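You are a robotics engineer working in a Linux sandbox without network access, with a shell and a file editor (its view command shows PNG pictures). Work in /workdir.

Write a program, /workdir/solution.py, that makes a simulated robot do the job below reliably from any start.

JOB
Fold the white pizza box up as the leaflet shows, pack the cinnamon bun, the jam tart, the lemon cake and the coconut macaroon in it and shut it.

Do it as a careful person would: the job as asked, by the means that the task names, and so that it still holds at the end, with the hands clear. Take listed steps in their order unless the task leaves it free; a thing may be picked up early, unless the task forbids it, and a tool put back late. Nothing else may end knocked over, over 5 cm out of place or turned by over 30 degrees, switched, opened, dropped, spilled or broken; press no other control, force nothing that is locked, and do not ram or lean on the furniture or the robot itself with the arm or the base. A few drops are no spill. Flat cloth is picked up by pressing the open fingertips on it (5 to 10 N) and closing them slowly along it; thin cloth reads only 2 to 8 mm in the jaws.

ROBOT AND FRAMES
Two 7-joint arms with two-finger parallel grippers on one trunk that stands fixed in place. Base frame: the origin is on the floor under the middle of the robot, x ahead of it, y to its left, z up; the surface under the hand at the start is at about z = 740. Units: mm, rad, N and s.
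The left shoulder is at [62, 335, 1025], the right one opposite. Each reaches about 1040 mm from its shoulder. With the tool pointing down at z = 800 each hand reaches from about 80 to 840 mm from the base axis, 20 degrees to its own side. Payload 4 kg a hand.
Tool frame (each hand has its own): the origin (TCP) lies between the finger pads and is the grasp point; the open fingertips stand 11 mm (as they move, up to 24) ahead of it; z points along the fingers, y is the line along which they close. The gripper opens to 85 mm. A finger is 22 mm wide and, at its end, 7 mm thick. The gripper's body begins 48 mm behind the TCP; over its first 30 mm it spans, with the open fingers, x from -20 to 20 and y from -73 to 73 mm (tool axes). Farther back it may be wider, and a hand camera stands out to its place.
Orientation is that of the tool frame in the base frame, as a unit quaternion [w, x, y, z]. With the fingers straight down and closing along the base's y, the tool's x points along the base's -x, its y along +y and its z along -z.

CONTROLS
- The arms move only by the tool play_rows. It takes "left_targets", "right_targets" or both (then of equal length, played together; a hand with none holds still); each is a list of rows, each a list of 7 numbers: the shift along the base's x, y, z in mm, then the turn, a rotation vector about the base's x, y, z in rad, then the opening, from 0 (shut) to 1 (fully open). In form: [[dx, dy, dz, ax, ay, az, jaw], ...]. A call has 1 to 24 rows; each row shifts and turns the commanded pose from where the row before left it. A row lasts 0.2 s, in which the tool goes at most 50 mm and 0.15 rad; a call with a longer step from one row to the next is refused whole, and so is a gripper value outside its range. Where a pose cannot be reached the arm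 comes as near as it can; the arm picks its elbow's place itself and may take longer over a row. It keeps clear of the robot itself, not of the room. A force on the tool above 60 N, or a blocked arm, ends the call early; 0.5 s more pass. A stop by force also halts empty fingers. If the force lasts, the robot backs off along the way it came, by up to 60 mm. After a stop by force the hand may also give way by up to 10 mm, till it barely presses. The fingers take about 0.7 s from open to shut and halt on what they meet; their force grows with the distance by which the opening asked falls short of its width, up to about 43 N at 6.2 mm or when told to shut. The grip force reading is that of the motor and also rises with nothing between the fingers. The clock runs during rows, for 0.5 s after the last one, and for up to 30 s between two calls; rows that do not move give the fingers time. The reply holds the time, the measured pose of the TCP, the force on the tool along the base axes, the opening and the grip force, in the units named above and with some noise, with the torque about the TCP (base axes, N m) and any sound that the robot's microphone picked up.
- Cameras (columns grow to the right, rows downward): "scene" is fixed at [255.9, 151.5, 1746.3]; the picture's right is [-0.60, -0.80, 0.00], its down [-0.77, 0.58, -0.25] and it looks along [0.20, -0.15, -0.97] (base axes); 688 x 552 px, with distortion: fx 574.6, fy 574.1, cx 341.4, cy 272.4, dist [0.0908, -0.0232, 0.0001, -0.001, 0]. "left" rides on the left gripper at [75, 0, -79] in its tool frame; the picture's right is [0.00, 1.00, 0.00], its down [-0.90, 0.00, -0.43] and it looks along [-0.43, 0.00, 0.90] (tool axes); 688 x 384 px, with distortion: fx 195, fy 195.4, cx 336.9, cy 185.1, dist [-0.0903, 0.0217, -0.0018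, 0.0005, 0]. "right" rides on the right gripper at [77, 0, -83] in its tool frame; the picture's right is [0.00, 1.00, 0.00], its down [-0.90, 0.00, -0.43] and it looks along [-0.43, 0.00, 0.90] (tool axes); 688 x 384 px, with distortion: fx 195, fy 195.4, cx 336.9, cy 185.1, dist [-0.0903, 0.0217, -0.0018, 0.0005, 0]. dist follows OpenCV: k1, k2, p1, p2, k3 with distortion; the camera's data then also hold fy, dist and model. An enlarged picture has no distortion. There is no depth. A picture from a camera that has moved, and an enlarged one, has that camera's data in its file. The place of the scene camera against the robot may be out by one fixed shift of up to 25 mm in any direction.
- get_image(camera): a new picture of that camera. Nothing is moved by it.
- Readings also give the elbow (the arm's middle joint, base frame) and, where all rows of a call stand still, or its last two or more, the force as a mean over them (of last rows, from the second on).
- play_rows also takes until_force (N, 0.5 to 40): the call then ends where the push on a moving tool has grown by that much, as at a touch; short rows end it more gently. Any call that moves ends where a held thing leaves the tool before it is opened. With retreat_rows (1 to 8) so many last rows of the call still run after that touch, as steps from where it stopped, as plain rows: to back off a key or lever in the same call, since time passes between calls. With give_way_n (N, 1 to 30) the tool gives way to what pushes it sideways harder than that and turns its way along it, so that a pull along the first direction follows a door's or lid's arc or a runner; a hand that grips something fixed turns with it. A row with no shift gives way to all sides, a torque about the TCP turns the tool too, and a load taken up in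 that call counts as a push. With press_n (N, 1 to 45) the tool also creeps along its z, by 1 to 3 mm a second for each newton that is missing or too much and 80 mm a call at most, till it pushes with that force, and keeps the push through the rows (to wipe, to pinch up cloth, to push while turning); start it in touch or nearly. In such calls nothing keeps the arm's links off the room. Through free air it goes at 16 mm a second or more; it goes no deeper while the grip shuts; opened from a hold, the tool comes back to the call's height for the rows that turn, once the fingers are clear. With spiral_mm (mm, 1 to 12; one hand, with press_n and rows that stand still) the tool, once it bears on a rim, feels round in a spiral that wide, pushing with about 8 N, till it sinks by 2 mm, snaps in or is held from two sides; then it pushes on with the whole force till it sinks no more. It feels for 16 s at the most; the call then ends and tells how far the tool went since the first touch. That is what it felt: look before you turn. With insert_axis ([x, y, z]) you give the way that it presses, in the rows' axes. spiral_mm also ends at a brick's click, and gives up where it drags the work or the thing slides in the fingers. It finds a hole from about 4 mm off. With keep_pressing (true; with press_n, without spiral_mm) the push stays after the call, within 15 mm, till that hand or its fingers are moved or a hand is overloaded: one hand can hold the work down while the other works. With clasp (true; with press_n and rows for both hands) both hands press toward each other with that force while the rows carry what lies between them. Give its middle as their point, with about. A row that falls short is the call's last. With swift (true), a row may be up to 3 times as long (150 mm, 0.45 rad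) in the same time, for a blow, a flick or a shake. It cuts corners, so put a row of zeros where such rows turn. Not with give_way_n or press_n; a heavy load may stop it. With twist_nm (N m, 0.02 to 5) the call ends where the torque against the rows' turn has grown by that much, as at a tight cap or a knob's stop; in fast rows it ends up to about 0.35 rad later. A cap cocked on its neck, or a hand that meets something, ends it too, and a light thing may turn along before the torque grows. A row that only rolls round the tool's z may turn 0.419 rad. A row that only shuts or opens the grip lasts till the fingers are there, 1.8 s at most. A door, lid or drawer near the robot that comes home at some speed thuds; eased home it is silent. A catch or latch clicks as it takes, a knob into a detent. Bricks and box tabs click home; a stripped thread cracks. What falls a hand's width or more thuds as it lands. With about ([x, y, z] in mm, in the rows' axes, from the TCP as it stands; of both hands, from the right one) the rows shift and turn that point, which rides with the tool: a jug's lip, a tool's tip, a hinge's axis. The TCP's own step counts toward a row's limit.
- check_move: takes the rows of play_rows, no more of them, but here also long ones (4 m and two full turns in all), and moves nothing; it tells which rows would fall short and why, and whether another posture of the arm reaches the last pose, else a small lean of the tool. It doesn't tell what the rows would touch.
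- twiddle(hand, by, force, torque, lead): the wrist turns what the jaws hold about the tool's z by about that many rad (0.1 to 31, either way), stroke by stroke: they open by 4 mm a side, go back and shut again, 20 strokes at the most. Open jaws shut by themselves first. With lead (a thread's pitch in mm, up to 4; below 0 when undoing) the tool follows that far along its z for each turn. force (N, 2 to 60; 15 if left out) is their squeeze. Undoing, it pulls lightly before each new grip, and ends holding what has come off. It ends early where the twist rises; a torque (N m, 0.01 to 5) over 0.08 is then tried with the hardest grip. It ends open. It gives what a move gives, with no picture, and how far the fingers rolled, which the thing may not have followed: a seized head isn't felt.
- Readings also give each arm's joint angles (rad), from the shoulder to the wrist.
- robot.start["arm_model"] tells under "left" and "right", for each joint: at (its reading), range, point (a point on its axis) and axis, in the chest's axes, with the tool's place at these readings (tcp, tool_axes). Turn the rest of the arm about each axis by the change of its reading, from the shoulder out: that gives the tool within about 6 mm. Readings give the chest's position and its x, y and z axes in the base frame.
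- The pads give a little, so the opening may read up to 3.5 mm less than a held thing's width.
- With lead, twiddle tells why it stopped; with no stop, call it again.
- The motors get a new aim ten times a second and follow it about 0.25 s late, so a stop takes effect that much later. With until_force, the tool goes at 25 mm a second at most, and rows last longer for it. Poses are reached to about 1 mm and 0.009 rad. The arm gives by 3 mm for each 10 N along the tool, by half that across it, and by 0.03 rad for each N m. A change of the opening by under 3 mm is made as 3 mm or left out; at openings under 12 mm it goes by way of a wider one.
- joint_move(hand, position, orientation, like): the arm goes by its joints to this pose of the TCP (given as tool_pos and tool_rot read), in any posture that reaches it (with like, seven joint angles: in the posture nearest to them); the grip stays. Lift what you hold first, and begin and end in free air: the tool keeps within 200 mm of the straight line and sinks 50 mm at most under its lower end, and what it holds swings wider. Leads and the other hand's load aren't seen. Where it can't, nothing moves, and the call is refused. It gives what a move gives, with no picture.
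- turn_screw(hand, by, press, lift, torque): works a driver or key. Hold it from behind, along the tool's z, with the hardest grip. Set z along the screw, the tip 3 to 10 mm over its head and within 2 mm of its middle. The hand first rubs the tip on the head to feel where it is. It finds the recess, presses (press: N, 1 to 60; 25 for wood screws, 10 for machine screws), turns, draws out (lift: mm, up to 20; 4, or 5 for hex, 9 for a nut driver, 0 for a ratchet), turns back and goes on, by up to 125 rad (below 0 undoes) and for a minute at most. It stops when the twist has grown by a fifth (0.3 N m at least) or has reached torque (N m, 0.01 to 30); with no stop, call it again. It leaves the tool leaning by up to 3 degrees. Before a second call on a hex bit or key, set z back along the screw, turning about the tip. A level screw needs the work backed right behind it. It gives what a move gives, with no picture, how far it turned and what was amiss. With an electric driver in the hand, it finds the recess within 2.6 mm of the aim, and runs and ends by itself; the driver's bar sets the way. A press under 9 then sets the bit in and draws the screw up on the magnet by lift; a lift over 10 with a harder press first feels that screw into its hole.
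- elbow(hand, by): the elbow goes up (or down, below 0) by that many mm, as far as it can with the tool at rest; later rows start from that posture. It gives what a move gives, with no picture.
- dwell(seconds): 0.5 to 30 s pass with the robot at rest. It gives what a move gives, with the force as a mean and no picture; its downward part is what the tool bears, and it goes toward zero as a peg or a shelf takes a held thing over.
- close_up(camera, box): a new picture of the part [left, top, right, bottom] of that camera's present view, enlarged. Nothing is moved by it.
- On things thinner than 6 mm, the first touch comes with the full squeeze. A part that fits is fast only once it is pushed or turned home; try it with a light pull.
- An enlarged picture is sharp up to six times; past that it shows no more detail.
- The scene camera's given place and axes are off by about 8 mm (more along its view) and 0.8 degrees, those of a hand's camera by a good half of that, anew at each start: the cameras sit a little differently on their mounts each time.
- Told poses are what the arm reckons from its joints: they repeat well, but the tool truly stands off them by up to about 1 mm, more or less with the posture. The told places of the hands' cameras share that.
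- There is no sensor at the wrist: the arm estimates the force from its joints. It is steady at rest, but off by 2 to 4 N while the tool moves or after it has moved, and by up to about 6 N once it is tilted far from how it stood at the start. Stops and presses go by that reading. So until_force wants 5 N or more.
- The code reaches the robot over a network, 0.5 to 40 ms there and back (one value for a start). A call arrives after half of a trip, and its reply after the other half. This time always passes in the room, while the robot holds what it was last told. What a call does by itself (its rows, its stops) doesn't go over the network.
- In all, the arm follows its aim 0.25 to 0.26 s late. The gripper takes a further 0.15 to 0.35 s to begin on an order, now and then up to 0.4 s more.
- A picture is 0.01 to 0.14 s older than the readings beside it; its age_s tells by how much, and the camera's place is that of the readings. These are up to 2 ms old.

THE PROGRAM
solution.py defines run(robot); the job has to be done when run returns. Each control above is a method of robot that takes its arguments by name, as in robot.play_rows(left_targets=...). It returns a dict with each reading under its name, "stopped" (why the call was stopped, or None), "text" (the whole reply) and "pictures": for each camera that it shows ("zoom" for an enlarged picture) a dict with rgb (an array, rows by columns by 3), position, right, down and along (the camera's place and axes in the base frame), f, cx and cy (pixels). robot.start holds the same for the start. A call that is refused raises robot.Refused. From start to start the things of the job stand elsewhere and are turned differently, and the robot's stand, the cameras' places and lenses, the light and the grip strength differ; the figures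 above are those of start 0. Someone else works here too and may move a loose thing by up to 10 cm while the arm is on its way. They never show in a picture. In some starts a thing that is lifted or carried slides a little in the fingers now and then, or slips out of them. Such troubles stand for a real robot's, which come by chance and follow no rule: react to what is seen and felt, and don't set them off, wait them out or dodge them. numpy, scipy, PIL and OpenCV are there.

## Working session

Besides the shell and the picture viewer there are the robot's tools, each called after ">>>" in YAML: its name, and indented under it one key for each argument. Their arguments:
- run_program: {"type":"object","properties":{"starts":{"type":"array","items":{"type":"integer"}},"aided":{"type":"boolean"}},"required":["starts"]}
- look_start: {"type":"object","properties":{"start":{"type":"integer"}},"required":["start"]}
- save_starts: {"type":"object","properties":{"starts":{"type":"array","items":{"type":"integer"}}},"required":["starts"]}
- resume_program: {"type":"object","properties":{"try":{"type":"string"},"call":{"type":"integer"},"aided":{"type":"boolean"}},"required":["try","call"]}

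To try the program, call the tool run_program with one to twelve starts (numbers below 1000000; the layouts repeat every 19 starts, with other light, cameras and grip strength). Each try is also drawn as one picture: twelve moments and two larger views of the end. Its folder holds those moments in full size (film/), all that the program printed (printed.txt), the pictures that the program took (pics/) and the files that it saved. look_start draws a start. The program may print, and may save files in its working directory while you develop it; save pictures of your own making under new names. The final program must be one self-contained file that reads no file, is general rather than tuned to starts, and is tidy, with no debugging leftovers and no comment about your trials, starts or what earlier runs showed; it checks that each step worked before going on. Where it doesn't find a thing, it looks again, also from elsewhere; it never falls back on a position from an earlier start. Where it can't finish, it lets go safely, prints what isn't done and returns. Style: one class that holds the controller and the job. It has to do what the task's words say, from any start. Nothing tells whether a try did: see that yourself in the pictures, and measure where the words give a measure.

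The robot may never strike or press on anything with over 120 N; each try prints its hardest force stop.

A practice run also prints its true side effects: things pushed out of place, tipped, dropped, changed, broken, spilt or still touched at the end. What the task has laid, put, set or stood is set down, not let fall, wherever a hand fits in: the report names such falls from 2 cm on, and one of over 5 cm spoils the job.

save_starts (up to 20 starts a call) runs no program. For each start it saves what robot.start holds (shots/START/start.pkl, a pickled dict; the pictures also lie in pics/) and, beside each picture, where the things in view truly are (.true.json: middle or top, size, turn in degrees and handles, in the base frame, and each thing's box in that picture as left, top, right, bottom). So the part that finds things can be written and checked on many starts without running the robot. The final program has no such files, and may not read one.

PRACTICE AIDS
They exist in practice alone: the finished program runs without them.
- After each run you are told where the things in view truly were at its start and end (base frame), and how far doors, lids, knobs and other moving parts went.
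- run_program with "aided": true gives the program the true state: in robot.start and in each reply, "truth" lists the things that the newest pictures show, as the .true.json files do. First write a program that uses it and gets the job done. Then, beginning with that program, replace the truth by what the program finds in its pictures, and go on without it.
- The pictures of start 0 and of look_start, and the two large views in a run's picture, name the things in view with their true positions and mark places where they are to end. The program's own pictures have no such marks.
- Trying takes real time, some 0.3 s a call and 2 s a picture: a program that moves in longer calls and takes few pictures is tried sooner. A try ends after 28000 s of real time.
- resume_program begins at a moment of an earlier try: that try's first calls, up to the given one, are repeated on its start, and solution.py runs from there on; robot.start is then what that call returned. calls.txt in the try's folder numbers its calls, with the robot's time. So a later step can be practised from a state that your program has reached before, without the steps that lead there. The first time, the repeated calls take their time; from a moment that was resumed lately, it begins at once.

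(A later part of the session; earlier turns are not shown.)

```bash
cd /workdir && wc -l src/*.py && cat src/p6_job.py
```

```text
  133 src/p0_head.py
   48 src/p1_model.py
  169 src/p2_arm.py
  242 src/p3_eye.py
  120 src/p4_look.py
  227 src/p5_fold.py
  559 src/p6_job.py
 1498 total
    # ---------------------------------------------------------------- the leaflet's steps

    def side_needs(self, side):
        """The spaces (x, y, radius) that raising a side needs, and the spots that the hands' wrists have to reach."""
        spaces = [(side * 145, y, 20) for y in (-20, 30)] + [(-185, 5, 20)] * (side < 0)
        return spaces, [(self.aft, side * 140, 0)] * 3

    def tray_needs(self):
        spaces = [(x, y, 20) for x in (-115, 115) for y in (-115, 115)] + [(-150, y, 15) for y in (-140, -60, 60)]
        reaches = [(self.aft, -100, 125), (self.aft, 100, 125), (self.fore, -80, -125), (self.fore, 0, -45),
                   (self.fore, 0, -190)]
        return spaces + [(0, -205, 25), (-60, -185, 20), (60, -185, 20)], reaches

    def latch_needs(self):
        spaces = [(x, y, 20) for x in (-60, 60) for y in (-120, -185)]
        return spaces, [(self.fore, -45, -80)] + [(self.aft, -70, -200)] * 5

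    def lid_needs(self):
        spaces = [(140, 200, 15), (-175, 200, 20), (-150, 260, 15), (0, 345, 25), (0, -120, 20), (80, -100, 20),
                  (-80, -100, 20), (-150, -60, 15), (-150, 60, 15)]
        return spaces, [(self.fore, 0, 20), (self.aft, 0, 330), (self.aft, 0, 82)] + [
            (self.aft, side * 128, 200) for side in (1, -1)] * 3

    def stand_up(self, name, held_at, least, top):
        """Raises a side or a wing and overbends it till it rests at the angle least or more."""
        hand, y = self.aft, held_at + 35
        ears = [ear for ear, panel in PANELS.items() if panel.parent == name]
        for force, lean in EDGE_PUSHES:
            self.hold(self.fore, held_at)
            if self.angles[name] < 18:
                self.inspect(hand, y + 65, FAR)
                self.lift_edge(hand, name, y, force, lean)
            if self.angles[name] >= 18:
                self.bend(hand, name, y, top)
                self.angles.update({ear: min(self.angles[ear], -20.0) for ear in ears})
                self.inspect(hand, y + 50, BACK, name, *ears[-1:], name)
                self.angles.update({ear: self.angles[ears[-1]] for ear in ears})
                if self.angles[name] >= least:
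                    return
                if self.angles[name] > 70:
                    top, least = min(top + (least + 2.5 - self.angles[name]) / 0.6, 168), least - 2
        raise JobFailed(f'a {name[0]} does not stay up')

    def fold_sides(self):
        """Raises the handier side, draws the box by it to a good place and there sets both sides upright."""
        def trouble(side):
            spot = self.origin + self.axes @ (side * 140, 0, 0)
            span = np.linalg.norm((spot - SHOULDER[self.aft])[:2])
            wound = abs(twist(self.aft, spot, self.axes @ down(BACK)))
            lack = max(self.lack(self.box[None], *space)[0] for space in self.side_needs(side)[0])
            return 4 * lack + abs(span - np.clip(span, 320, 620)) + 2 * max(wound - 150, 0)

        first = min((1, -1), key=trouble)
        self.stand_up(('side', first), -30, 80, 158)
        self.angles['side', first] = min(self.angles['side', first], 87.0)
        target = self.best_place([(1, *self.side_needs(-first)), (1, *self.tray_needs()), (0.1, *self.lid_needs())])
        if self.burden is not None:
            self.pull_free(first, target)
        self.let_go()
        self.slide_box(self.aft, (first * 76.5, 20), BACK, 0, target)
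        self.stand_up(('side', first), -30, 88, 167)
        self.stand_up(('side', -first), -30, 88, 158)
        self.let_go()

    def fold_ears(self):
        for kind, hand, holder, end, least, top in (('back ear', self.aft, self.fore, 1, 87, 171),
                                                    ('front ear', self.fore, self.aft, -1, 78, 157)):
            for name in ((kind, 1), (kind, -1)):
                for attempt in range(5):
                    self.hold(holder, -30 * end)
                    self.inspect(hand, 70 * end, 90 * end, name, ('side', name[1]))
                    if self.angles[name] >= least - attempt:
                        break
                    self.turn_ear(hand, name, top + 4 * attempt)
                    self.angles[name] = least + 5
                else:
                    raise JobFailed(f'a {kind} does not stay turned in')

    def square_sides(self):
        """Pinches upright each side that leans out, so that the front wall bears on the sides' ends."""
        for side in (1, -1, 1, -1):
            if self.angles['side', side] < 88:
                self.straddle(self.fore, (side * 76.5, -25), down(FRONT, 20, FRONT))
                self.grip(self.fore, 0)
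                self.log('squared')
                self.grip(self.fore, 40)
                self.inspect(self.fore, -70, FRONT, ('side', side))

    def take_end(self, hand, name, holder, held_at):
        """Lifts the panel at one end of the blank far enough to pinch it, and pinches it."""
        for force, lean in EDGE_PUSHES:
            self.hold(holder, held_at)
            self.inspect(hand, PANELS[name].hinge[1], FAR, *[name] * bool(self.angles[name]))
            if self.angles[name] < 17:
                self.lift_edge(hand, name, PANELS[name].hinge[1], force, lean)
            if self.angles[name] >= 17:
                (self.scoop if self.angles[name] < 48 else self.pinch_from_above)(hand, name)
                if self.holds(hand) and self.state[hand + '_opening'] < 2 * CARD:
                    return
                self.grip(hand, 36)
        raise JobFailed('an end of the blank cannot be lifted')

    def raise_front(self):
        hand = self.fore
        for _ in range(3):
            self.take_end(hand, 'inner', self.aft, 30)
            if self.haul(hand, *[self.end_pose(hand, 'inner', chain, max(30 - chain / 2, 0))
                                 for chain in range(5, 96, 10)], step=10):
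                self.log('hoist', [hand])
                self.wait(4)
                self.move(hand, *[self.end_pose(hand, 'inner', chain, 90 - chain) for chain in (85, 75, 65)], step=10)
                self.trim({hand: np.zeros(3)})
                for opening in (6, 12, 60):
                    self.grip(hand, opening)
                self.move(hand, self.pose(hand, (0, -135, 115), down(FAR), 60), step=15)
                self.angles.update(front=52.0, inner=12.0)
            self.inspect(hand, -120, FAR, 'front', 'inner', height=150)
            if self.angles['front'] > 12:
                return
        raise JobFailed('the front wall does not come up')

    def crease_inner(self):
        """Pushes the front wall upright and the inner wall over the ears, near the top so that both creases take."""
        def at(y, z, lean=0, inward=0, downward=0):
            return self.pose(self.fore, (0, y, z), down(FAR, lean, FRONT), push=(0, inward, -downward))

        for _ in range(3):
            self.hold(self.aft, 30)
            outside = self.outline('front', 'inner')[:, 1].min() - 18
            sweep = [(-93 - 52 * c, max(53 * s - 2, 6))
                     for c, s, _ in map(unit, np.linspace(min(self.angles['front'], 55), 55, 3))]
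            self.move(self.fore, at(outside, 115), at(outside, sweep[0][1], 30), step=25)
            self.move(self.fore, *[at(y, z, 30) for y, z in sweep + [(-93, 50)]], at(-89, 60), step=10)
            self.log('up', [self.fore])
            self.move(self.fore, at(-80, 62, 0, 2, 3), at(-72, 60, 0, 3, 6), at(-65, 57, 0, 2, 8), step=6)
            self.log('over', [self.fore])
            self.move(self.fore, *[at(-70, z, 0, 0, force) for z, force in ((57, 8), (57, 8), (53, 13), (45, 15))],
                      step=3)
            self.log('down', [self.fore])
            self.wait(5)
            self.move(self.fore, at(-66, 60), at(-70, 80), at(-100, 90), at(-130, 110), step=15)
            self.angles.update(front=52.0, top=54.0, inner=12.0)
            self.inspect(self.fore, -120, FAR, 'front', 'top')
            if self.angles['front'] + self.angles['top'] > 80:
                return
        raise JobFailed('the inner wall does not take its crease')

    def roll_inner(self):
        """With one finger against the front wall, hooks the inner wall down with the other and squeezes."""
        hand = self.fore

        def at(y, z, lean, opening):
            axes = down(FAR, lean, FRONT)
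            return self.pose(hand, (0, y, z), axes, opening, (0, -np.sign(axes[1, 1]) * opening / 2, 0))

        self.move(hand, *[at(-185, 100, 0, 85)] * 3, at(-150, 60, 55, 85), at(-135, 36, 55, 85), step=30)
        self.move(hand, at(-107, 35, 55, 85), at(-95, 42, 55, 85), at(-82, 44, 55, 85), step=8)
        self.move(hand, *[at(-82, 44, 55, opening) for opening in (77, 69, 61, 53, 46, 46)])
        self.log('hook', [hand])
        path = []
        for dip, height in ((-30, 44), (-15, 41), (0, 38), (15, 35), (30, 32), (45, 32), (55, 29), (63, 26)):
            c, s, _ = unit(dip)
            y, z = 2.7 + 36 * c + 1.5 * s, 57 - 36 * s + 1.5 * c - height
            path.append(at(-82, height - 2, max(0, azimuth_of((y, z))), np.hypot(y, z)))
        for part in (path[:3], path[3:6], path[6:]):
            self.move(hand, *part, step=3, swing=4.5)
            self.log('roll', [hand])
        self.move(hand, at(-83, 12, 0, 20), step=4)
        self.log('deep', [hand])
        for y, opening in ((-83, 16), (-83, 12), (-82, 8)):
            self.move(hand, *[at(y, 12, 0, opening)] * 3)
        self.log('squeezed', [hand])

    def clamp_front(self):
        """Squeezes the double wall beside its middle. Tells whether its two layers lie together."""
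        def at(x, z):
            return self.pose(self.fore, (x, -78.4, z), down(FAR), 24)

        for start, end in ((at(0, 12), at(-45, 13)), (at(-45, 13), at(-45, 24))):
            self.move(self.fore, start, start, start, end, step=10)
            self.grip(self.fore, 6)
            self.log('cage', [self.fore])
            if self.state[self.fore + '_opening'] < 13:
                return True
        return False

    def press_tabs(self):
        """Presses on the top of the clamped double wall till the tabs click into their slots."""
        def at(y, z, force=0):
            return self.pose(self.aft, (45, y, z), down(BACK, 35, BACK), push=-force * UP)

        self.let_go()
        clamp, y = self.aim[self.fore], -82.5
        self.move(self.aft, at(-20, 80), at(y, 70), at(y, 62), at(y, 58), step=15)
        for force, drag in ((15, 0), (25, 0), (32, 0), (38, 10), (42, 20), (45, 30), (47, 35)):
            latched = self.clicks > 0
            dragging = clamp._replace(place=clamp.place + self.give(self.fore, clamp.place, -drag * UP))
            self.play({self.aft: [at(y, 58, force)], self.fore: [dragging]}, step=3)
            self.log('press')
            slipped_off = self.tip(self.aft)[2] < 48
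            if latched or slipped_off:
                break
            y += 0.6 * np.clip(self.tip(self.fore)[1] - 4 - self.tip(self.aft)[1], -3, 3)
        self.wait(3)
        self.play({self.aft: [at(y, 60), at(y, 70), at(20, 90)], self.fore: [clamp]}, step=15)
        self.move(self.aft, self.pose(self.aft, (0, 200, 150), down(BACK)))

    def fold_front(self):
        """Rolls the front wall over the ears and latches it, then draws the box to a good place for the lid."""
        hand, wall = self.fore, (0, -78.4)
        self.square_sides()
        self.raise_front()
        self.crease_inner()
        upright = dict(self.angles, front=89.5, top=83.0, inner=96.0)
        upright.update({(kind, side): 90.0 for kind in ('side', 'front ear') for side in (1, -1)})
        sprung = dict(upright, front=54.0, top=55.0, inner=48.0)
        self.clicks = 0
        for _ in range(4):
            if self.angles['front'] < 68:
                self.hold(self.aft, 30)
                self.roll_inner()
            else:
                self.slide_box(hand, wall, FAR, 5, self.best_place([(1, *self.latch_needs())]))
                self.straddle(hand, wall, down(FAR))
                self.grip(hand, 5)
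            if self.clamp_front():
                self.press_tabs()
            self.angles = dict(upright)
            if self.clicks:
                self.grip(hand, 50)
                self.inspect(hand, -60, FAR)
                self.slide_box(hand, wall, FAR, 5, self.best_place([(1, *self.lid_needs())]))
                return
            self.hold(self.aft, 30)
            self.grip(hand, 50)
            self.inspect(hand, -60, FAR, 'front', states=[upright, sprung])
        raise JobFailed('the tabs do not click into their slots')

    def hoist_lid(self, up, back_down):
        """Takes the lid by its flap and swings it up and down again, through pairs of lid angle and lean."""
        hand = self.aft
        for _ in range(3):
            self.take_end(hand, 'flap', self.fore, 168)
            self.angles['flap'] = max(self.angles['flap'], 60.0)
            self.hold(self.fore, -20)
            if self.haul(hand, *[self.end_pose(hand, 'flap', *pair) for pair in up], step=20):
                self.log('hoist')
                self.wait(3)
                if self.haul(hand, *[self.end_pose(hand, 'flap', *pair) for pair in back_down], step=20):
                    return
            self.grip(hand, 40)
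            self.inspect(hand, 330, FAR, 'back', 'flap', height=280)
        raise JobFailed('the lid keeps slipping out of the fingers')

    def fold_back(self):
        """Creases the back wall by standing the lid up, lays the lid down again and creases its flap."""
        hand = self.aft
        for _ in range(2):
            self.hoist_lid([(chain, max(30 - chain, 0)) for chain in range(5, 91, 5)],
                           [(chain, 0) for chain in range(85, -1, -5)])
            self.move(hand, self.end_pose(hand, 'flap', 0, -20), step=5)
            self.log('flap')
            self.wait(4)
            self.move(hand, *[self.end_pose(hand, 'flap', 0, 20)] * 2)
            self.angles['flap'] = 70.0
            self.hold(self.fore, 168)
            self.grip(hand, 30)
            self.move(hand, self.pose(hand, (0, 310, 75), down(FAR, 20, BACK), 30), step=20)
            self.angles['flap'] = 62.0
            self.inspect(hand, 280, FAR, 'flap')
            if self.angles['flap'] > 48:
                return
        raise JobFailed('the flap does not take its crease')

    def lid_pose(self, back, lid, radius):
        """Shut fingers behind the lid, so far from its hinge, with the back wall and the lid at these angles."""
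        along, under = slope(BACK, back + lid)
        point = (0, 81.6, CARD / 2) + 49 * slope(BACK, back)[0] + radius * along + under * (0, 9, 3)
        return self.pose(self.aft, point, down(FAR, 20, BACK))

    def fold_lid(self):
        """Folds the wings, raises the lid again and creases its hinge."""
        hand, axes = self.aft, down(FAR, 20, BACK)
        for side in (1, -1):
            self.stand_up(('wing', side), 168, 89, 158)
        for top in (60, 75, 85):
            self.hoist_lid(*[[(chain, max(20 - 0.8 * chain, -30)) for chain in chains]
                             for chains in (range(5, top + 1, 5), range(top, 24, -5))])
            self.grip(hand, 50)
            self.angles['back'] = 12.0
            self.inspect(hand, 280, FAR, 'back', height=210)
            if self.outline('lid')[:, 2].max() < 24:
                continue
            self.move(hand, self.pose(hand, (0, 330, 170), axes), self.pose(hand, (0, 315, 16), axes))
            self.move(hand, *[self.pose(hand, (0, 85, -25) + 202 * slope(BACK, back)[0], axes)
                              for back in (12, 20, 30, 40, 50, 60)],
                      *[self.lid_pose(back, lid, 140) for back, lid in ((70, 0), (80, 0), (90, 0), (90, 25))], step=20)
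            self.log('creased', [hand])
            self.wait(5)
            self.move(hand, *[self.lid_pose(back, 0, 140) for back in (90, 75, 60, 45, 35)],
                      self.pose(hand, (0, 300, 130), axes), self.pose(hand, (0, 300, 220), axes), step=20)
            self.angles.update(back=44.0, lid=8.0)
            self.inspect(hand, 230, FAR, 'back', 'lid', height=250)
            if self.angles['back'] > 25:
                self.let_go()
                self.retire(hand)
                return
        raise JobFailed('the lid does not stay up')

    # ---------------------------------------------------------------- packing

    def way_to(self, point, axes, opening):
        """The left hand's way to a point, over the box's walls and round its raised lid."""
        start = self.tip('left')
        start[2] = max(start[2], 74)
        stops = [start, point]
        line = np.linspace(start, point, 20)
        if np.any((abs(line[:, 0]) < 150) & (abs(line[:, 1] - 190) < 90) & (line[:, 2] < 225)):
            outer = max(start[0], point[0], key=abs)
            x = outer if abs(outer) > 165 else -165
            stops[1:1] = [(x, *start[1:]), (x, *point[1:])]
        return [self.risen('left', 74)] + [self.pose('left', stop, axes, opening) for stop in stops[1:]]

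    def look_down_on(self, place, height, camera, opening):
        """A view from the left camera straight above a place of the base frame."""
        x, y, _ = self.local(place) - 75 * unit(camera)
        self.move('left', *self.way_to((x, y, height), down(camera), opening))
        return self.picture('left')

    def pinpoint(self, pastry, place):
        """Looks closely at the place where a pastry seems to be. Returns its exact place, or None."""
        for _ in range(3):
            in_box = np.abs(self.local(place)[:2]).max() < 90
            view = self.look_down_on(place, 80, FAR if in_box else self.camera_for(pastry), pastry.width + 12)
            guess, (place, score) = place, self.spot_pastry(self.zoomed(view, place), pastry, place, 35)
            self.seen(pastry, place, score, 'close')
            if score < (0.48 if in_box else 0.62):
                return None
            if np.linalg.norm(place - guess) < 14:
                break
        return place

    def likely_place(self, view, pastry, middle):
        """Goes through the likeliest spots of a wide view, enlarged. Returns one that shows the pastry, or None."""
        shun = [self.pastries[other] for other in PASTRIES[:PASTRIES.index(pastry)]]
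        for _ in range(4):
            spot, score = self.spot_pastry(view, pastry, middle, 260, shun)
            self.seen(pastry, spot, score, 'wide')
            place, score = self.spot_pastry(self.zoomed(view, spot), pastry, spot, 35, shun)
            self.seen(pastry, place, score, 'zoom')
            if score > 0.62:
                return place
            shun.append(spot)
        return None

    def find_pastry(self, pastry, near):
        """Looks for a pastry from above a likely place, then from elsewhere."""
        for x, y in (near[:2] + (30, 0), (540, 240), (680, 200), self.box[:2] + (30, 0), (420, 200), (560, 60),
                     near[:2], self.box[:2] - (60, 0)):
            middle = np.array([x, y, TABLE])
            view = self.look_down_on(middle, 235, FAR, 85)
            for other in PASTRIES[PASTRIES.index(pastry) + 1:]:
                place, score = self.spot_pastry(view, other, middle, 260)
                if score > 0.62:
                    self.pastries[other] = place
            place = self.likely_place(view, pastry, middle)
            exact = None if place is None else self.pinpoint(pastry, place)
            if exact is not None:
                return exact
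        raise JobFailed(f'the {pastry.name} is not to be seen')

    @staticmethod
    def camera_for(pastry):
        """The camera's azimuth with which the jaws lie along the box's diagonal at a pastry's place."""
        return 225 if np.prod(pastry.place) > 0 else 135

    def grip_axes(self, pastry, spot):
        """The tool axes with which the open fingers best clear the box and the other pastries."""
        others = [self.local(place)[:2] for other, place in self.pastries.items() if other != pastry]
        half = pastry.width / 2 + 6

        def clearance(camera):
            across, along = unit(camera)[:2], unit(camera + 90)[:2]
            tips, knuckles = (np.array([spot[:2] + x * across + side * y * along for x in (-10, 0, 10)
                                        for side in (1, -1) for y in (half, half + thickness)])
                              for thickness in (14, 26))
            beyond = np.abs(knuckles).max(1) - 78
            gaps = [np.min(beyond if np.abs(spot[:2]).max() > 78 else -beyond) - 3]
            gaps += [np.linalg.norm(tips - other, axis=1).min() - 25 for other in others]
            return sum(min(gap, 6) for gap in gaps) - 0.01 * abs(camera - self.camera_for(pastry))

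        return down(max(range(90, 271, 15), key=clearance))

    def carries(self):
        """Whether the left hand feels the slight push of a pastry between its fingers."""
        return np.mean([self.wait(0.5)['left_finger_force'] for _ in range(5)]) > 0.2

    def pick(self, pastry, place):
        """Feels down to what a pastry stands on and takes it gently. Tells whether it is in the fingers."""
        hand, spot = 'left', self.local(place)
        axes, wide, tight = self.grip_axes(pastry, spot), pastry.width + 12, pastry.width - SQUEEZE

        def at(z, opening):
            return self.pose(hand, (*spot[:2], z), axes, opening)

        self.move(hand, at(80, wide), at(58, wide), step=25)
        now, score = self.spot_pastry(self.zoomed(self.picture(hand), place), pastry, place, 25)
        self.seen(pastry, now, score, 'hover')
        if score < 0.38 or np.linalg.norm(now - place) > 14:
            return False
        self.move(hand, at(-4, wide), step=4, until_force=6)
        ground = self.tip(hand)[2]
        self.log('touch', [hand])
        if ground > 16:
            return False
        low = at(max(ground, 0) + 2, tight)
        self.move(hand, low._replace(opening=wide))
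        self.grip(hand, tight)
        self.log('grip ' + pastry.name, [hand])
        self.move(hand, at(ground + 10, tight), step=4)
        if self.carries():
            return True
        self.move(hand, low, step=4)
        self.grip(hand, wide)
        return False

    def lower(self, spot, axes):
        """Lowers the left hand's pastry at a spot. Tells whether nothing was in the way."""
        def at(z):
            return self.pose('left', (*spot[:2], z), axes, self.aim['left'].opening)

        clear = self.move('left', at(70), at(24), step=10, until_force=10)
        if clear:
            self.move('left', at(CARD + 1), step=2.5, until_force=5)
        return clear

    def set_down(self, pastry, source):
        """Carries the held pastry to its place, or else back to its source. Tells whether it got to its place."""
        hand, axes = 'left', down(self.camera_for(pastry))

        def carry_to(spot):
            self.move(hand, *self.way_to((*spot[:2], 74), axes, self.aim[hand].opening), step=25, swing=6)

        carry_to(pastry.place)
        self.settle([self.picture(hand)])
        arrived = self.lower(pastry.place, axes)
        if not arrived and self.carries():
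            carry_to(self.local(source))
            self.lower(self.local(source), axes)
        self.log('placed', [hand])
        x, y, z = self.tip(hand)
        self.move(hand, *[self.pose(hand, (x, y, z + 1), axes, pastry.width + 5)] * 6)
        self.move(hand, self.risen(hand, 74), step=15)
        return arrived

    def pack(self, pastry, near):
        """Puts one pastry in its place. Returns where it was found."""
        to_come = np.array([other.place for other in PASTRIES[PASTRIES.index(pastry) + 1:]]).reshape(-1, 2)
        found, now = [], None
        for _ in range(6):
            found.append(self.find_pastry(pastry, near) if now is None else now)
            arrived = self.pick(pastry, found[-1]) and self.set_down(pastry, found[-1])
            near, now = self.measured('left').place, None
            if arrived:
                now = self.pinpoint(pastry, self.origin + self.axes @ (*pastry.place, 22))
            if now is not None:
                self.pastries[pastry], spot = now, self.local(now)[:2]
                if np.abs(spot).max() < 40 and np.all(np.linalg.norm(to_come - spot, axis=1) > 49):
                    return found[0]
        raise JobFailed(f'the {pastry.name} does not get into its place')

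    def pack_all(self):
        self.retire('right')
        near = np.array([510.0, 240.0])
        for pastry in PASTRIES:
            near = self.pack(pastry, near)

    # ---------------------------------------------------------------- shutting

    def close_lid(self, tuck):
        """One hand swings the lid over and presses it home while the other tucks the flap in, so deep."""
        fore, aft = self.fore, self.aft

        def finger(y, z, lean):
            return self.pose(fore, (0, y, z), down(FRONT, lean, FRONT), pad=(-11, 0, 0))

        def astride(gap, lean=None, opening=None):
            along, under = slope(FRONT, gap)
            point = (0, 81.6, 50.5) + 70 * along - CARD / 2 * under
            _, y, z = point - (0, 84, 27)
            axes = down(FAR, azimuth_of((-y, z)) if lean is None else lean, BACK)
            opening = min(85, np.hypot(y, z)) if opening is None else opening
            return self.pose(aft, point, axes, opening, (0, -np.sign(axes[1, 1]) * opening / 2, 0))

        self.move(fore, finger(-105, 90, 35), finger(-105, 38, 35), finger(-83, 38, 35), step=25)
        self.move(aft, *[self.pose(aft, (0, 300, z), down(FAR, 20, BACK)) for z in (230, 110)])
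        self.move(aft, *[self.lid_pose(*stage) for stage in (
            (35, 0, 140), (45, 5, 135), (55, 8, 125), (70, 5, 120), (80, 5, 120), (90, 5, 120), (90, 15, 115))],
            step=20)
        if self.move(aft, *[self.lid_pose(90, *stage) for stage in ((30, 100), (45, 85), (66, 72))], until_force=20):
            self.log('push')
            self.move(aft, *[astride(24, 20, opening) for opening in np.linspace(0, 85, 12)], astride(24), step=10)
            self.move(fore, finger(-110, 38, 35), finger(-112, 72, 8), step=15)
            self.move(fore, finger(-95, 70, 8), finger(-82, 63, 8), finger(tuck - 82, 57, 8), step=5)
            self.log('tuck')
            entered = self.move(aft, astride(18), astride(11), step=4, until_force=20)
            self.log('in')
            self.move(fore, finger(-100, 60, 8), finger(-150, 90, 8), step=15)
            if entered:
                self.move(aft, astride(5), astride(0), step=4, until_force=20)
                self.log('down', [aft])
                self.wait(6)
        here = self.aim[aft]
        self.move(aft, *[here._replace(place=here.place + self.axes @ away)
                         for away in ((0, 10, 5), (0, 60, 80), (0, 160, 150))], step=12)
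        self.retire(aft)

    def shut(self):
        self.retire(self.aft)
        self.inspect(self.fore, -60, FAR, 'back')
        for tuck in (15, 19, 17):
            self.close_lid(tuck)
            states = [dict(self.angles, back=back, lid=lid, flap=flap)
                      for back, lid, flap in ((88.0, 92.0, 88.0), (85.0, 75.0, 70.0), (55.0, 50.0, 64.0))]
            self.wait(10)
            self.inspect(self.fore, -110, FAR, 'lid', 'back', height=170, states=states)
            if abs(self.angles['back'] + self.angles['lid'] - 180) < 5:
                self.retire(self.fore)
                self.log('end', [])
                return
        raise JobFailed('the lid does not stay shut')

    # ---------------------------------------------------------------- the job

    def back_out(self):
        """Lets go of everything and lifts both hands."""
        self.let_go()
        for hand in SHOULDER:
            if self.holds(hand):
                self.grip(hand, min(self.state[hand + '_opening'] + 25, 85))
        self.play({hand: [self.risen(hand, 240)] for hand in SHOULDER}, step=20)

    def work(self):
        steps = {'find the blank': self.survey, 'raise the sides': self.fold_sides, 'turn the ears in': self.fold_ears,
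                 'latch the front wall': self.fold_front, 'crease the back wall and the flap': self.fold_back,
                 'fold the wings and raise the lid': self.fold_lid, 'pack the pastries': self.pack_all,
                 'shut the box': self.shut}
        for number, step in enumerate(steps.values()):
            try:
                step()
            except (JobFailed, self.robot.Refused) as trouble:
                self.back_out()
                print(f'Stopped: {trouble}. Not done: {", ".join(list(steps)[number:])}.')
                return
        print('The box is folded, packed and shut.')


def run(robot):
    BoxPacker(robot).work()
```

```bash
cd /workdir && cat src/p0_head.py src/p1_model.py src/p2_arm.py
```

```text
"""Fold a flat pizza box, pack four pastries in it and shut it.

Lengths are in mm, angles in degrees and forces in N. Most places are given in the box frame:
its origin is on the table under the middle of the box's floor, y points to the lid, z up and
x to the robot's side. It is left-handed where the lid lies to the robot's left.
"""
import re
import time
from collections import namedtuple

import cv2
import numpy as np
from scipy import ndimage
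from scipy.signal import fftconvolve
from scipy.spatial.transform import Rotation

TABLE = 740.0
CARD = 3.0
UP = np.array([0.0, 0.0, 1.0])
SHOULDER = {'left': np.array([62.0, 335.0, 1025.0]), 'right': np.array([62.0, -335.0, 1025.0])}
WRIST = 310.0
REACH = (255.0, 700.0)
LONGEST_LEAD = 29.0
NEAR, BACK, FAR, FRONT = 0, 90, 180, -90
EDGE_PUSHES = 2 * ((11.5, 5.5), (10, 5), (13, 6), (9, 4.5), (12, 8), (14, 5), (11, 10), (8, 4))
CHART_LOW, CHART_HIGH, CHART_PITCH = (100, -900), (1000, 800), 4

Pose = namedtuple('Pose', 'place axes opening')
Panel = namedtuple('Panel', 'parent hinge way length outline')
Edges = namedtuple('Edges', 'numbers pixels along across fluted darkens')
Pastry = namedtuple('Pastry', 'name width radius tint leeway specks place')

SQUEEZE = 4.5
PALEST_BOARD = (0.14, 0.23)
PASTRIES = (Pastry('cinnamon bun', 51, 25.0, (0.20, 0.26), 0.12, 0, (-28, 29)),
            Pastry('jam tart', 50, 20.0, (0.40, -0.21), 0.23, 0, (28, -27)),
            Pastry('lemon cake', 48, 24.0, (-0.10, 0.36), 0.19, 0, (28, 29)),
            Pastry('coconut macaroon', 47, 22.5, (-0.03, -0.05), 0.09, 1, (-28, -27)))


class JobFailed(Exception):
    pass


def both_halves(half):
    return half + [(-x, y) for x, y in reversed(half)]


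def blank():
    """The panels of the flat blank: each hangs on its parent and points from its hinge along way."""
    panels = {
        'floor': Panel(None, None, None, None, both_halves([(76.5, -81.7), (76.5, 81.6)])),
        'front': Panel('floor', (0, -81.7), FRONT, 49.1, both_halves([(78, -130.8), (78, -81.7)])),
        'top': Panel('front', (0, -130.8), FRONT, 6.6, both_halves([(73.7, -137.4), (73.7, -130.8)])),
        'inner': Panel('top', (0, -137.4), FRONT, 46.9, both_halves(
            [(25, -184.3), (26.5, -187.4), (57.5, -187.4), (59, -184.3), (70.8, -184.3), (73.5, -137.4)])),
        'back': Panel('floor', (0, 81.6), BACK, 49.0, both_halves([(76.5, 81.6), (76.5, 130.6)])),
        'lid': Panel('back', (0, 130.6), BACK, 152.8, both_halves([(72.1, 130.6), (72.1, 283.4)])),
        'flap': Panel('lid', (0, 283.4), BACK, 41.6, both_halves([(67.3, 283.4), (55.7, 325)]))}
    for side, way in ((1, NEAR), (-1, FAR)):
        def mirrored(outline):
            return [(side * x, y) for x, y in outline][::side]
        panels['side', side] = Panel('floor', (side * 76.5, 0), way, 49.3, mirrored(
            [(76.5, -78.2), (125.8, -78.2), (125.8, 78.2), (76.5, 78.2)]))
        panels['front ear', side] = Panel(('side', side), (side * 102, -78.2), FRONT, 60.0, mirrored(
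            [(80, -138.2), (113.7, -138.2), (123.7, -118.5), (123.7, -78.2), (80, -78.2)]))
        panels['back ear', side] = Panel(('side', side), (side * 102, 78.2), BACK, 56.1, mirrored(
            [(80, 78.2), (123.8, 78.2), (123.8, 114.9), (113.7, 134.3), (80, 134.3)]))
        panels['wing', side] = Panel('lid', (side * 72.1, 207), way, 41.5, mirrored(
            [(72.1, 137), (81, 138.5), (89, 144), (97, 152), (106, 166), (113.6, 182), (113.6, 261),
             (72.1, 277.3)]))
    return panels


PANELS = blank()


def unit(azimuth):
    return np.array([np.cos(np.radians(azimuth)), np.sin(np.radians(azimuth)), 0.0])


def azimuth_of(vector):
    return np.degrees(np.arctan2(vector[1], vector[0]))


def at_most(vector, length):
    return vector * length / max(np.linalg.norm(vector), length)


def turn(vector):
    """The rotation matrix of a rotation vector in degrees."""
    return cv2.Rodrigues(np.radians(np.asarray(vector, float)))[0]


def down(camera, lean=0.0, toward=0.0):
    """Tool axes with the fingers down, the camera at one azimuth and the wrist leaned toward another."""
    return turn(lean * unit(toward + 90)) @ np.column_stack([unit(camera), unit(camera - 90), -UP])


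def lookout(hand, ahead=0.0, aside=0.0, outward=0.0):
    """A pose high over the hand's own half of the table."""
    side = np.sign(SHOULDER[hand][1])
    return Pose(np.array([430 + ahead, (280 + aside) * side, TABLE + 290]), down(outward * side), 0.0)


def twist(hand, place, axes):
    """How far the camera is turned from pointing away from the shoulder."""
    return azimuth_of(axes[:, 0]) - azimuth_of(place - SHOULDER[hand])


def tip_length(opening):
    """How far the fingertips stand ahead of the TCP."""
    return np.sqrt(57.5 ** 2 - (opening / 2 - 5.7) ** 2) - 33.0


def slope(way, angle):
    """Direction and outer normal of a panel that pointed along way and is raised by angle."""
    c, s, _ = unit(angle)
    return unit(way) * c + UP * s, unit(way) * s - UP * c


def folded(angles):
    """For each panel the rotation and shift that take it from the flat blank to its folded place."""
    places = {'floor': (np.eye(3), np.zeros(3))}
    for name, panel in PANELS.items():
        if panel.parent:
            rotation, shift = places[panel.parent]
            own = turn(angles[name] * unit(panel.way - 90))
            hinge = np.array([*panel.hinge, CARD / 2])
            places[name] = rotation @ own, shift + rotation @ (hinge - own @ hinge)
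    return places


def inside(outline, points):
    """Which of the plane's points lie in the polygon."""
    x, y = points[..., 0], points[..., 1]
    odd = np.zeros(x.shape, bool)
    for (x0, y0), (x1, y1) in zip(outline, outline[1:] + outline[:1]):
        if y0 != y1:
            odd ^= ((y0 > y) != (y1 > y)) & (x < x0 + (y - y0) * (x1 - x0) / (y1 - y0))
    return odd


def edge_spots():
    """Spots along the panels' edges: panel, place, outward direction, neighbouring panel and whether it's a crease."""
    spots = []
    outlines = [panel.outline for panel in PANELS.values()]
    for number, corners in enumerate(map(np.array, outlines)):
        for start, end in zip(corners, np.roll(corners, -1, 0)):
            count = int(np.linalg.norm(end - start) / 4)
            out = unit(azimuth_of(end - start) - 90)
            for index in range(count):
                place = np.append(start + (end - start) * (index + 0.5) / count, CARD / 2)
                mate = next((n for n, outline in enumerate(outlines) if inside(outline, place + 4.5 * out)), number)
                crease = bool(inside(outlines[mate], place + 0.5 * out))
                if not crease or index % 2:
                    spots.append((number, place, out, mate, crease))
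    return [np.array(column) for column in zip(*spots)]


EDGE_PANEL, EDGE_PLACE, EDGE_OUT, EDGE_MATE, EDGE_CREASE = edge_spots()


def sample(image, pixels):
    """The image's values at pixel places (column, row), blended between pixels."""
    flat = np.ascontiguousarray(pixels, np.float32).reshape(len(pixels), -1, 2)
    values = cv2.remap(image, flat, None, cv2.INTER_LINEAR, borderMode=cv2.BORDER_REPLICATE)
    return values.reshape(pixels.shape[:-1] + image.shape[2:])


def tints(rgb):
    """How much redder than green and how much greener than blue colours are, whatever their brightness."""
    return -np.diff(np.log(rgb + 12), axis=-1)


def level_grid(low, high, pitch, height):
    """Points of the base frame on a level plane, indexed by x and y."""
    x, y = np.meshgrid(np.arange(low[0], high[0], pitch), np.arange(low[1], high[1], pitch), indexing='ij')
    return np.stack([x, y, np.full(x.shape, TABLE + height)], -1)


class BoxPacker:
    """The controller and the job."""

    def __init__(self, robot):
        self.robot = robot
        self.state = robot.start
        self.aim = {hand: self.measured(hand) for hand in SHOULDER}
        self.mount = {hand: np.zeros(6) for hand in SHOULDER}
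        self.fore, self.aft = 'left', 'right'
        self.box = None
        self.angles = {name: 0.0 for name, panel in PANELS.items() if panel.parent}
        self.holder, self.held_at = None, 0
        self.clicks = 0
        self.room = None
        self.burden = None
        self.pastries = {}

    # ---------------------------------------------------------------- arms

    @property
    def origin(self):
        return np.array([*self.box[:2], TABLE])

    @property
    def mirror(self):
        return np.array([1 if self.fore == 'left' else -1, 1, 1])

    @property
    def axes(self):
        return turn(self.box[2] * UP) * self.mirror

    def local(self, point):
        """A point of the base frame in the box frame."""
        return self.axes.T @ (point - self.origin)

    def call(self, control, **arguments):
        reply = getattr(self.robot, control)(**arguments)
        if 'left_tool_pos' in reply:
            self.state = reply
        self.clicks += sum(line.count('click') for line in reply['text'].split('\n') if 'heard' in line)
        return reply

    def wait(self, seconds):
        return self.call('dwell', seconds=seconds)

    def measured(self, hand):
        axes = Rotation.from_quat(np.roll(self.state[hand + '_tool_rot'], -1)).as_matrix()
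        opening = float(np.clip(self.state[hand + '_opening'], 0, 85))
        return Pose(np.array(self.state[hand + '_tool_pos']), axes, opening)

    def tip(self, hand):
        """The point between the fingertips, in the box frame."""
        place, axes, opening = self.measured(hand)
        return self.local(place + axes[:, 2] * tip_length(opening))

    def push(self, hand):
        """The force that the hand exerts, in box axes."""
        return -self.axes.T @ self.state[hand + '_force']

    def holds(self, hand):
        return self.state[hand + '_opening'] > 1.0 and self.state[hand + '_finger_force'] > 0.6

    def give(self, hand, place, push):
        """How far the springy arm has to be aimed past a place to exert a push there."""
        force = self.axes @ push
        out = unit(azimuth_of(place - SHOULDER[hand]))
        sag = 0.3 + ((place - SHOULDER[hand]) @ out / 920) ** 2
        return at_most(force * [0.8, 0.8, sag] + 0.22 * (force[2] * out + (force @ out) * UP), LONGEST_LEAD)

    def reachable(self, hand, point, axes, pad):
        """The tool axes in the base frame, twisted and leaned as far as the arm needs to get to a point."""
        arm, axes = self.origin + self.axes @ point - SHOULDER[hand], self.axes @ axes
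        wound = azimuth_of(axes[:, 0]) - azimuth_of(arm)
        axes = turn((wound - np.clip(wound, -158, 158)) * axes[:, 2]) @ axes
        for _ in range(80):
            span = np.linalg.norm(arm - axes @ (pad + (WRIST + 20) * UP))
            if REACH[0] <= span <= REACH[1]:
                break
            axes = turn(0.5 * np.sign(REACH[0] - span) * unit(azimuth_of(arm) + 90)) @ axes
        return axes

    def pose(self, hand, point, axes, opening=0.0, pad=(0, 0, 0), push=(0, 0, 0)):
        """The pose that puts the fingertips, or the spot pad beside them, on a point of the box frame."""
        point, axes = self.origin + self.axes @ point, self.reachable(hand, point, axes, pad)
        place = point - axes @ (pad + tip_length(opening) * UP) + self.give(hand, point, push)
        return Pose(place, axes * [1, self.mirror[0], 1], opening)

    @staticmethod
    def rows(last, poses, step, swing):
        """Rows that lead from the last pose through the others, each with the pose at which it ends."""
        rows = []
        for pose in poses:
            shift = pose.place - last.place
            spin = Rotation.from_matrix(pose.axes @ last.axes.T).as_rotvec(degrees=True)
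            count = max(1, int(np.ceil(max(np.linalg.norm(shift) / step, np.linalg.norm(spin) / swing) - 1e-3)))
            row = [*(shift / count).tolist(), *np.radians(spin / count).tolist(), float(pose.opening / 85)]
            for part in np.arange(1, count + 1) / count:
                rows.append((row, Pose(last.place + shift * part, turn(spin * part) @ last.axes, pose.opening)))
            last = pose
        return rows

    def play(self, paths, step=40.0, swing=8.0, laden=None, **options):
        """Moves the hands along their paths together. Tells whether they went all the way."""
        rows = {hand: self.rows(self.aim[hand], poses, step, swing) for hand, poses in paths.items()}
        count = max(map(len, rows.values()))
        for own in rows.values():
            row, pose = own[-1]
            own += [([0.0] * 6 + row[6:], pose)] * (count - len(own))
        for first in range(0, count, 24):
            part = {hand: own[first:first + 24] for hand, own in rows.items()}
            targets = {hand + '_targets': [row for row, _ in own] for hand, own in part.items()}
            reply = self.call('play_rows', **targets, **options)
            self.aim.update({hand: own[-1][1] for hand, own in part.items()})
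            if not reply['stopped'] and 'out of reach' not in reply['text']:
                continue
            pinning = self.aim.get(self.holder)
            for hand in SHOULDER if 'now the measured one' in reply['text'] else paths:
                self.aim[hand] = self.measured(hand)._replace(opening=self.aim[hand].opening)
            if self.holder and self.holder not in paths:
                self.move(self.holder, pinning, step=6)
                self.bear_down()
            if 'left the tool' in str(reply['stopped']):
                self.wait(1)
                if laden is None or self.holds(laden):
                    done = first + int(re.search(r'row (\d+)|$', reply['text']).group(1) or 1) - 1
                    rest = {hand: [pose for _, pose in own[done:]] for hand, own in rows.items()}
                    return self.play(rest, step, swing, laden, **options)
            return False
        return True

    def move(self, hand, *poses, **options):
        return self.play({hand: poses}, **options)

    def haul(self, hand, *poses, **options):
        """Moves a hand that holds something. Tells whether it got there with it."""
        return self.move(hand, *poses, laden=hand, **options) and self.holds(hand)

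    def grip(self, hand, opening):
        self.move(hand, *[self.aim[hand]._replace(opening=opening)] * 3)

    def risen(self, hand, height):
        """The present pose with the fingertips at least so high over the table."""
        place, axes, opening = self.aim[hand]
        return Pose(np.array([*place[:2], max(place[2], TABLE + tip_length(0) + height)]), axes, opening)

    def swing_to(self, hand, pose):
        """Goes to a pose by the joints, into the posture with the elbow up and the wrist unwound."""
        sign = 1 if hand == 'right' else -1
        heading = azimuth_of(pose.place - SHOULDER[hand])
        like = [sign * np.radians(heading), 0.6, 0.0, 1.4, 0.0, 1.1, sign * np.radians(twist(hand, *pose[:2]))]
        self.call('joint_move', hand=hand, position=pose.place.tolist(), like=[float(q) for q in like],
                  orientation=np.roll(Rotation.from_matrix(pose.axes).as_quat(), 1).tolist())
        self.aim[hand] = pose._replace(opening=self.aim[hand].opening)

    def bear_down(self):
        """Makes the hand that pins the card press on it, unless it already does."""
        for _ in range(2):
            if self.push(self.holder)[2] > -22:
                self.trim({self.holder: -28 * UP})

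    def trim(self, pushes):
        """Corrects the hands' aims so that they exert the given pushes."""
        paths = {}
        for hand, push in pushes.items():
            place = self.measured(hand).place
            lead = self.aim[hand].place + self.give(hand, place, push - self.push(hand)) - place
            paths[hand] = [self.aim[hand]._replace(place=place + at_most(lead, LONGEST_LEAD))]
        self.play(paths, step=5)
```

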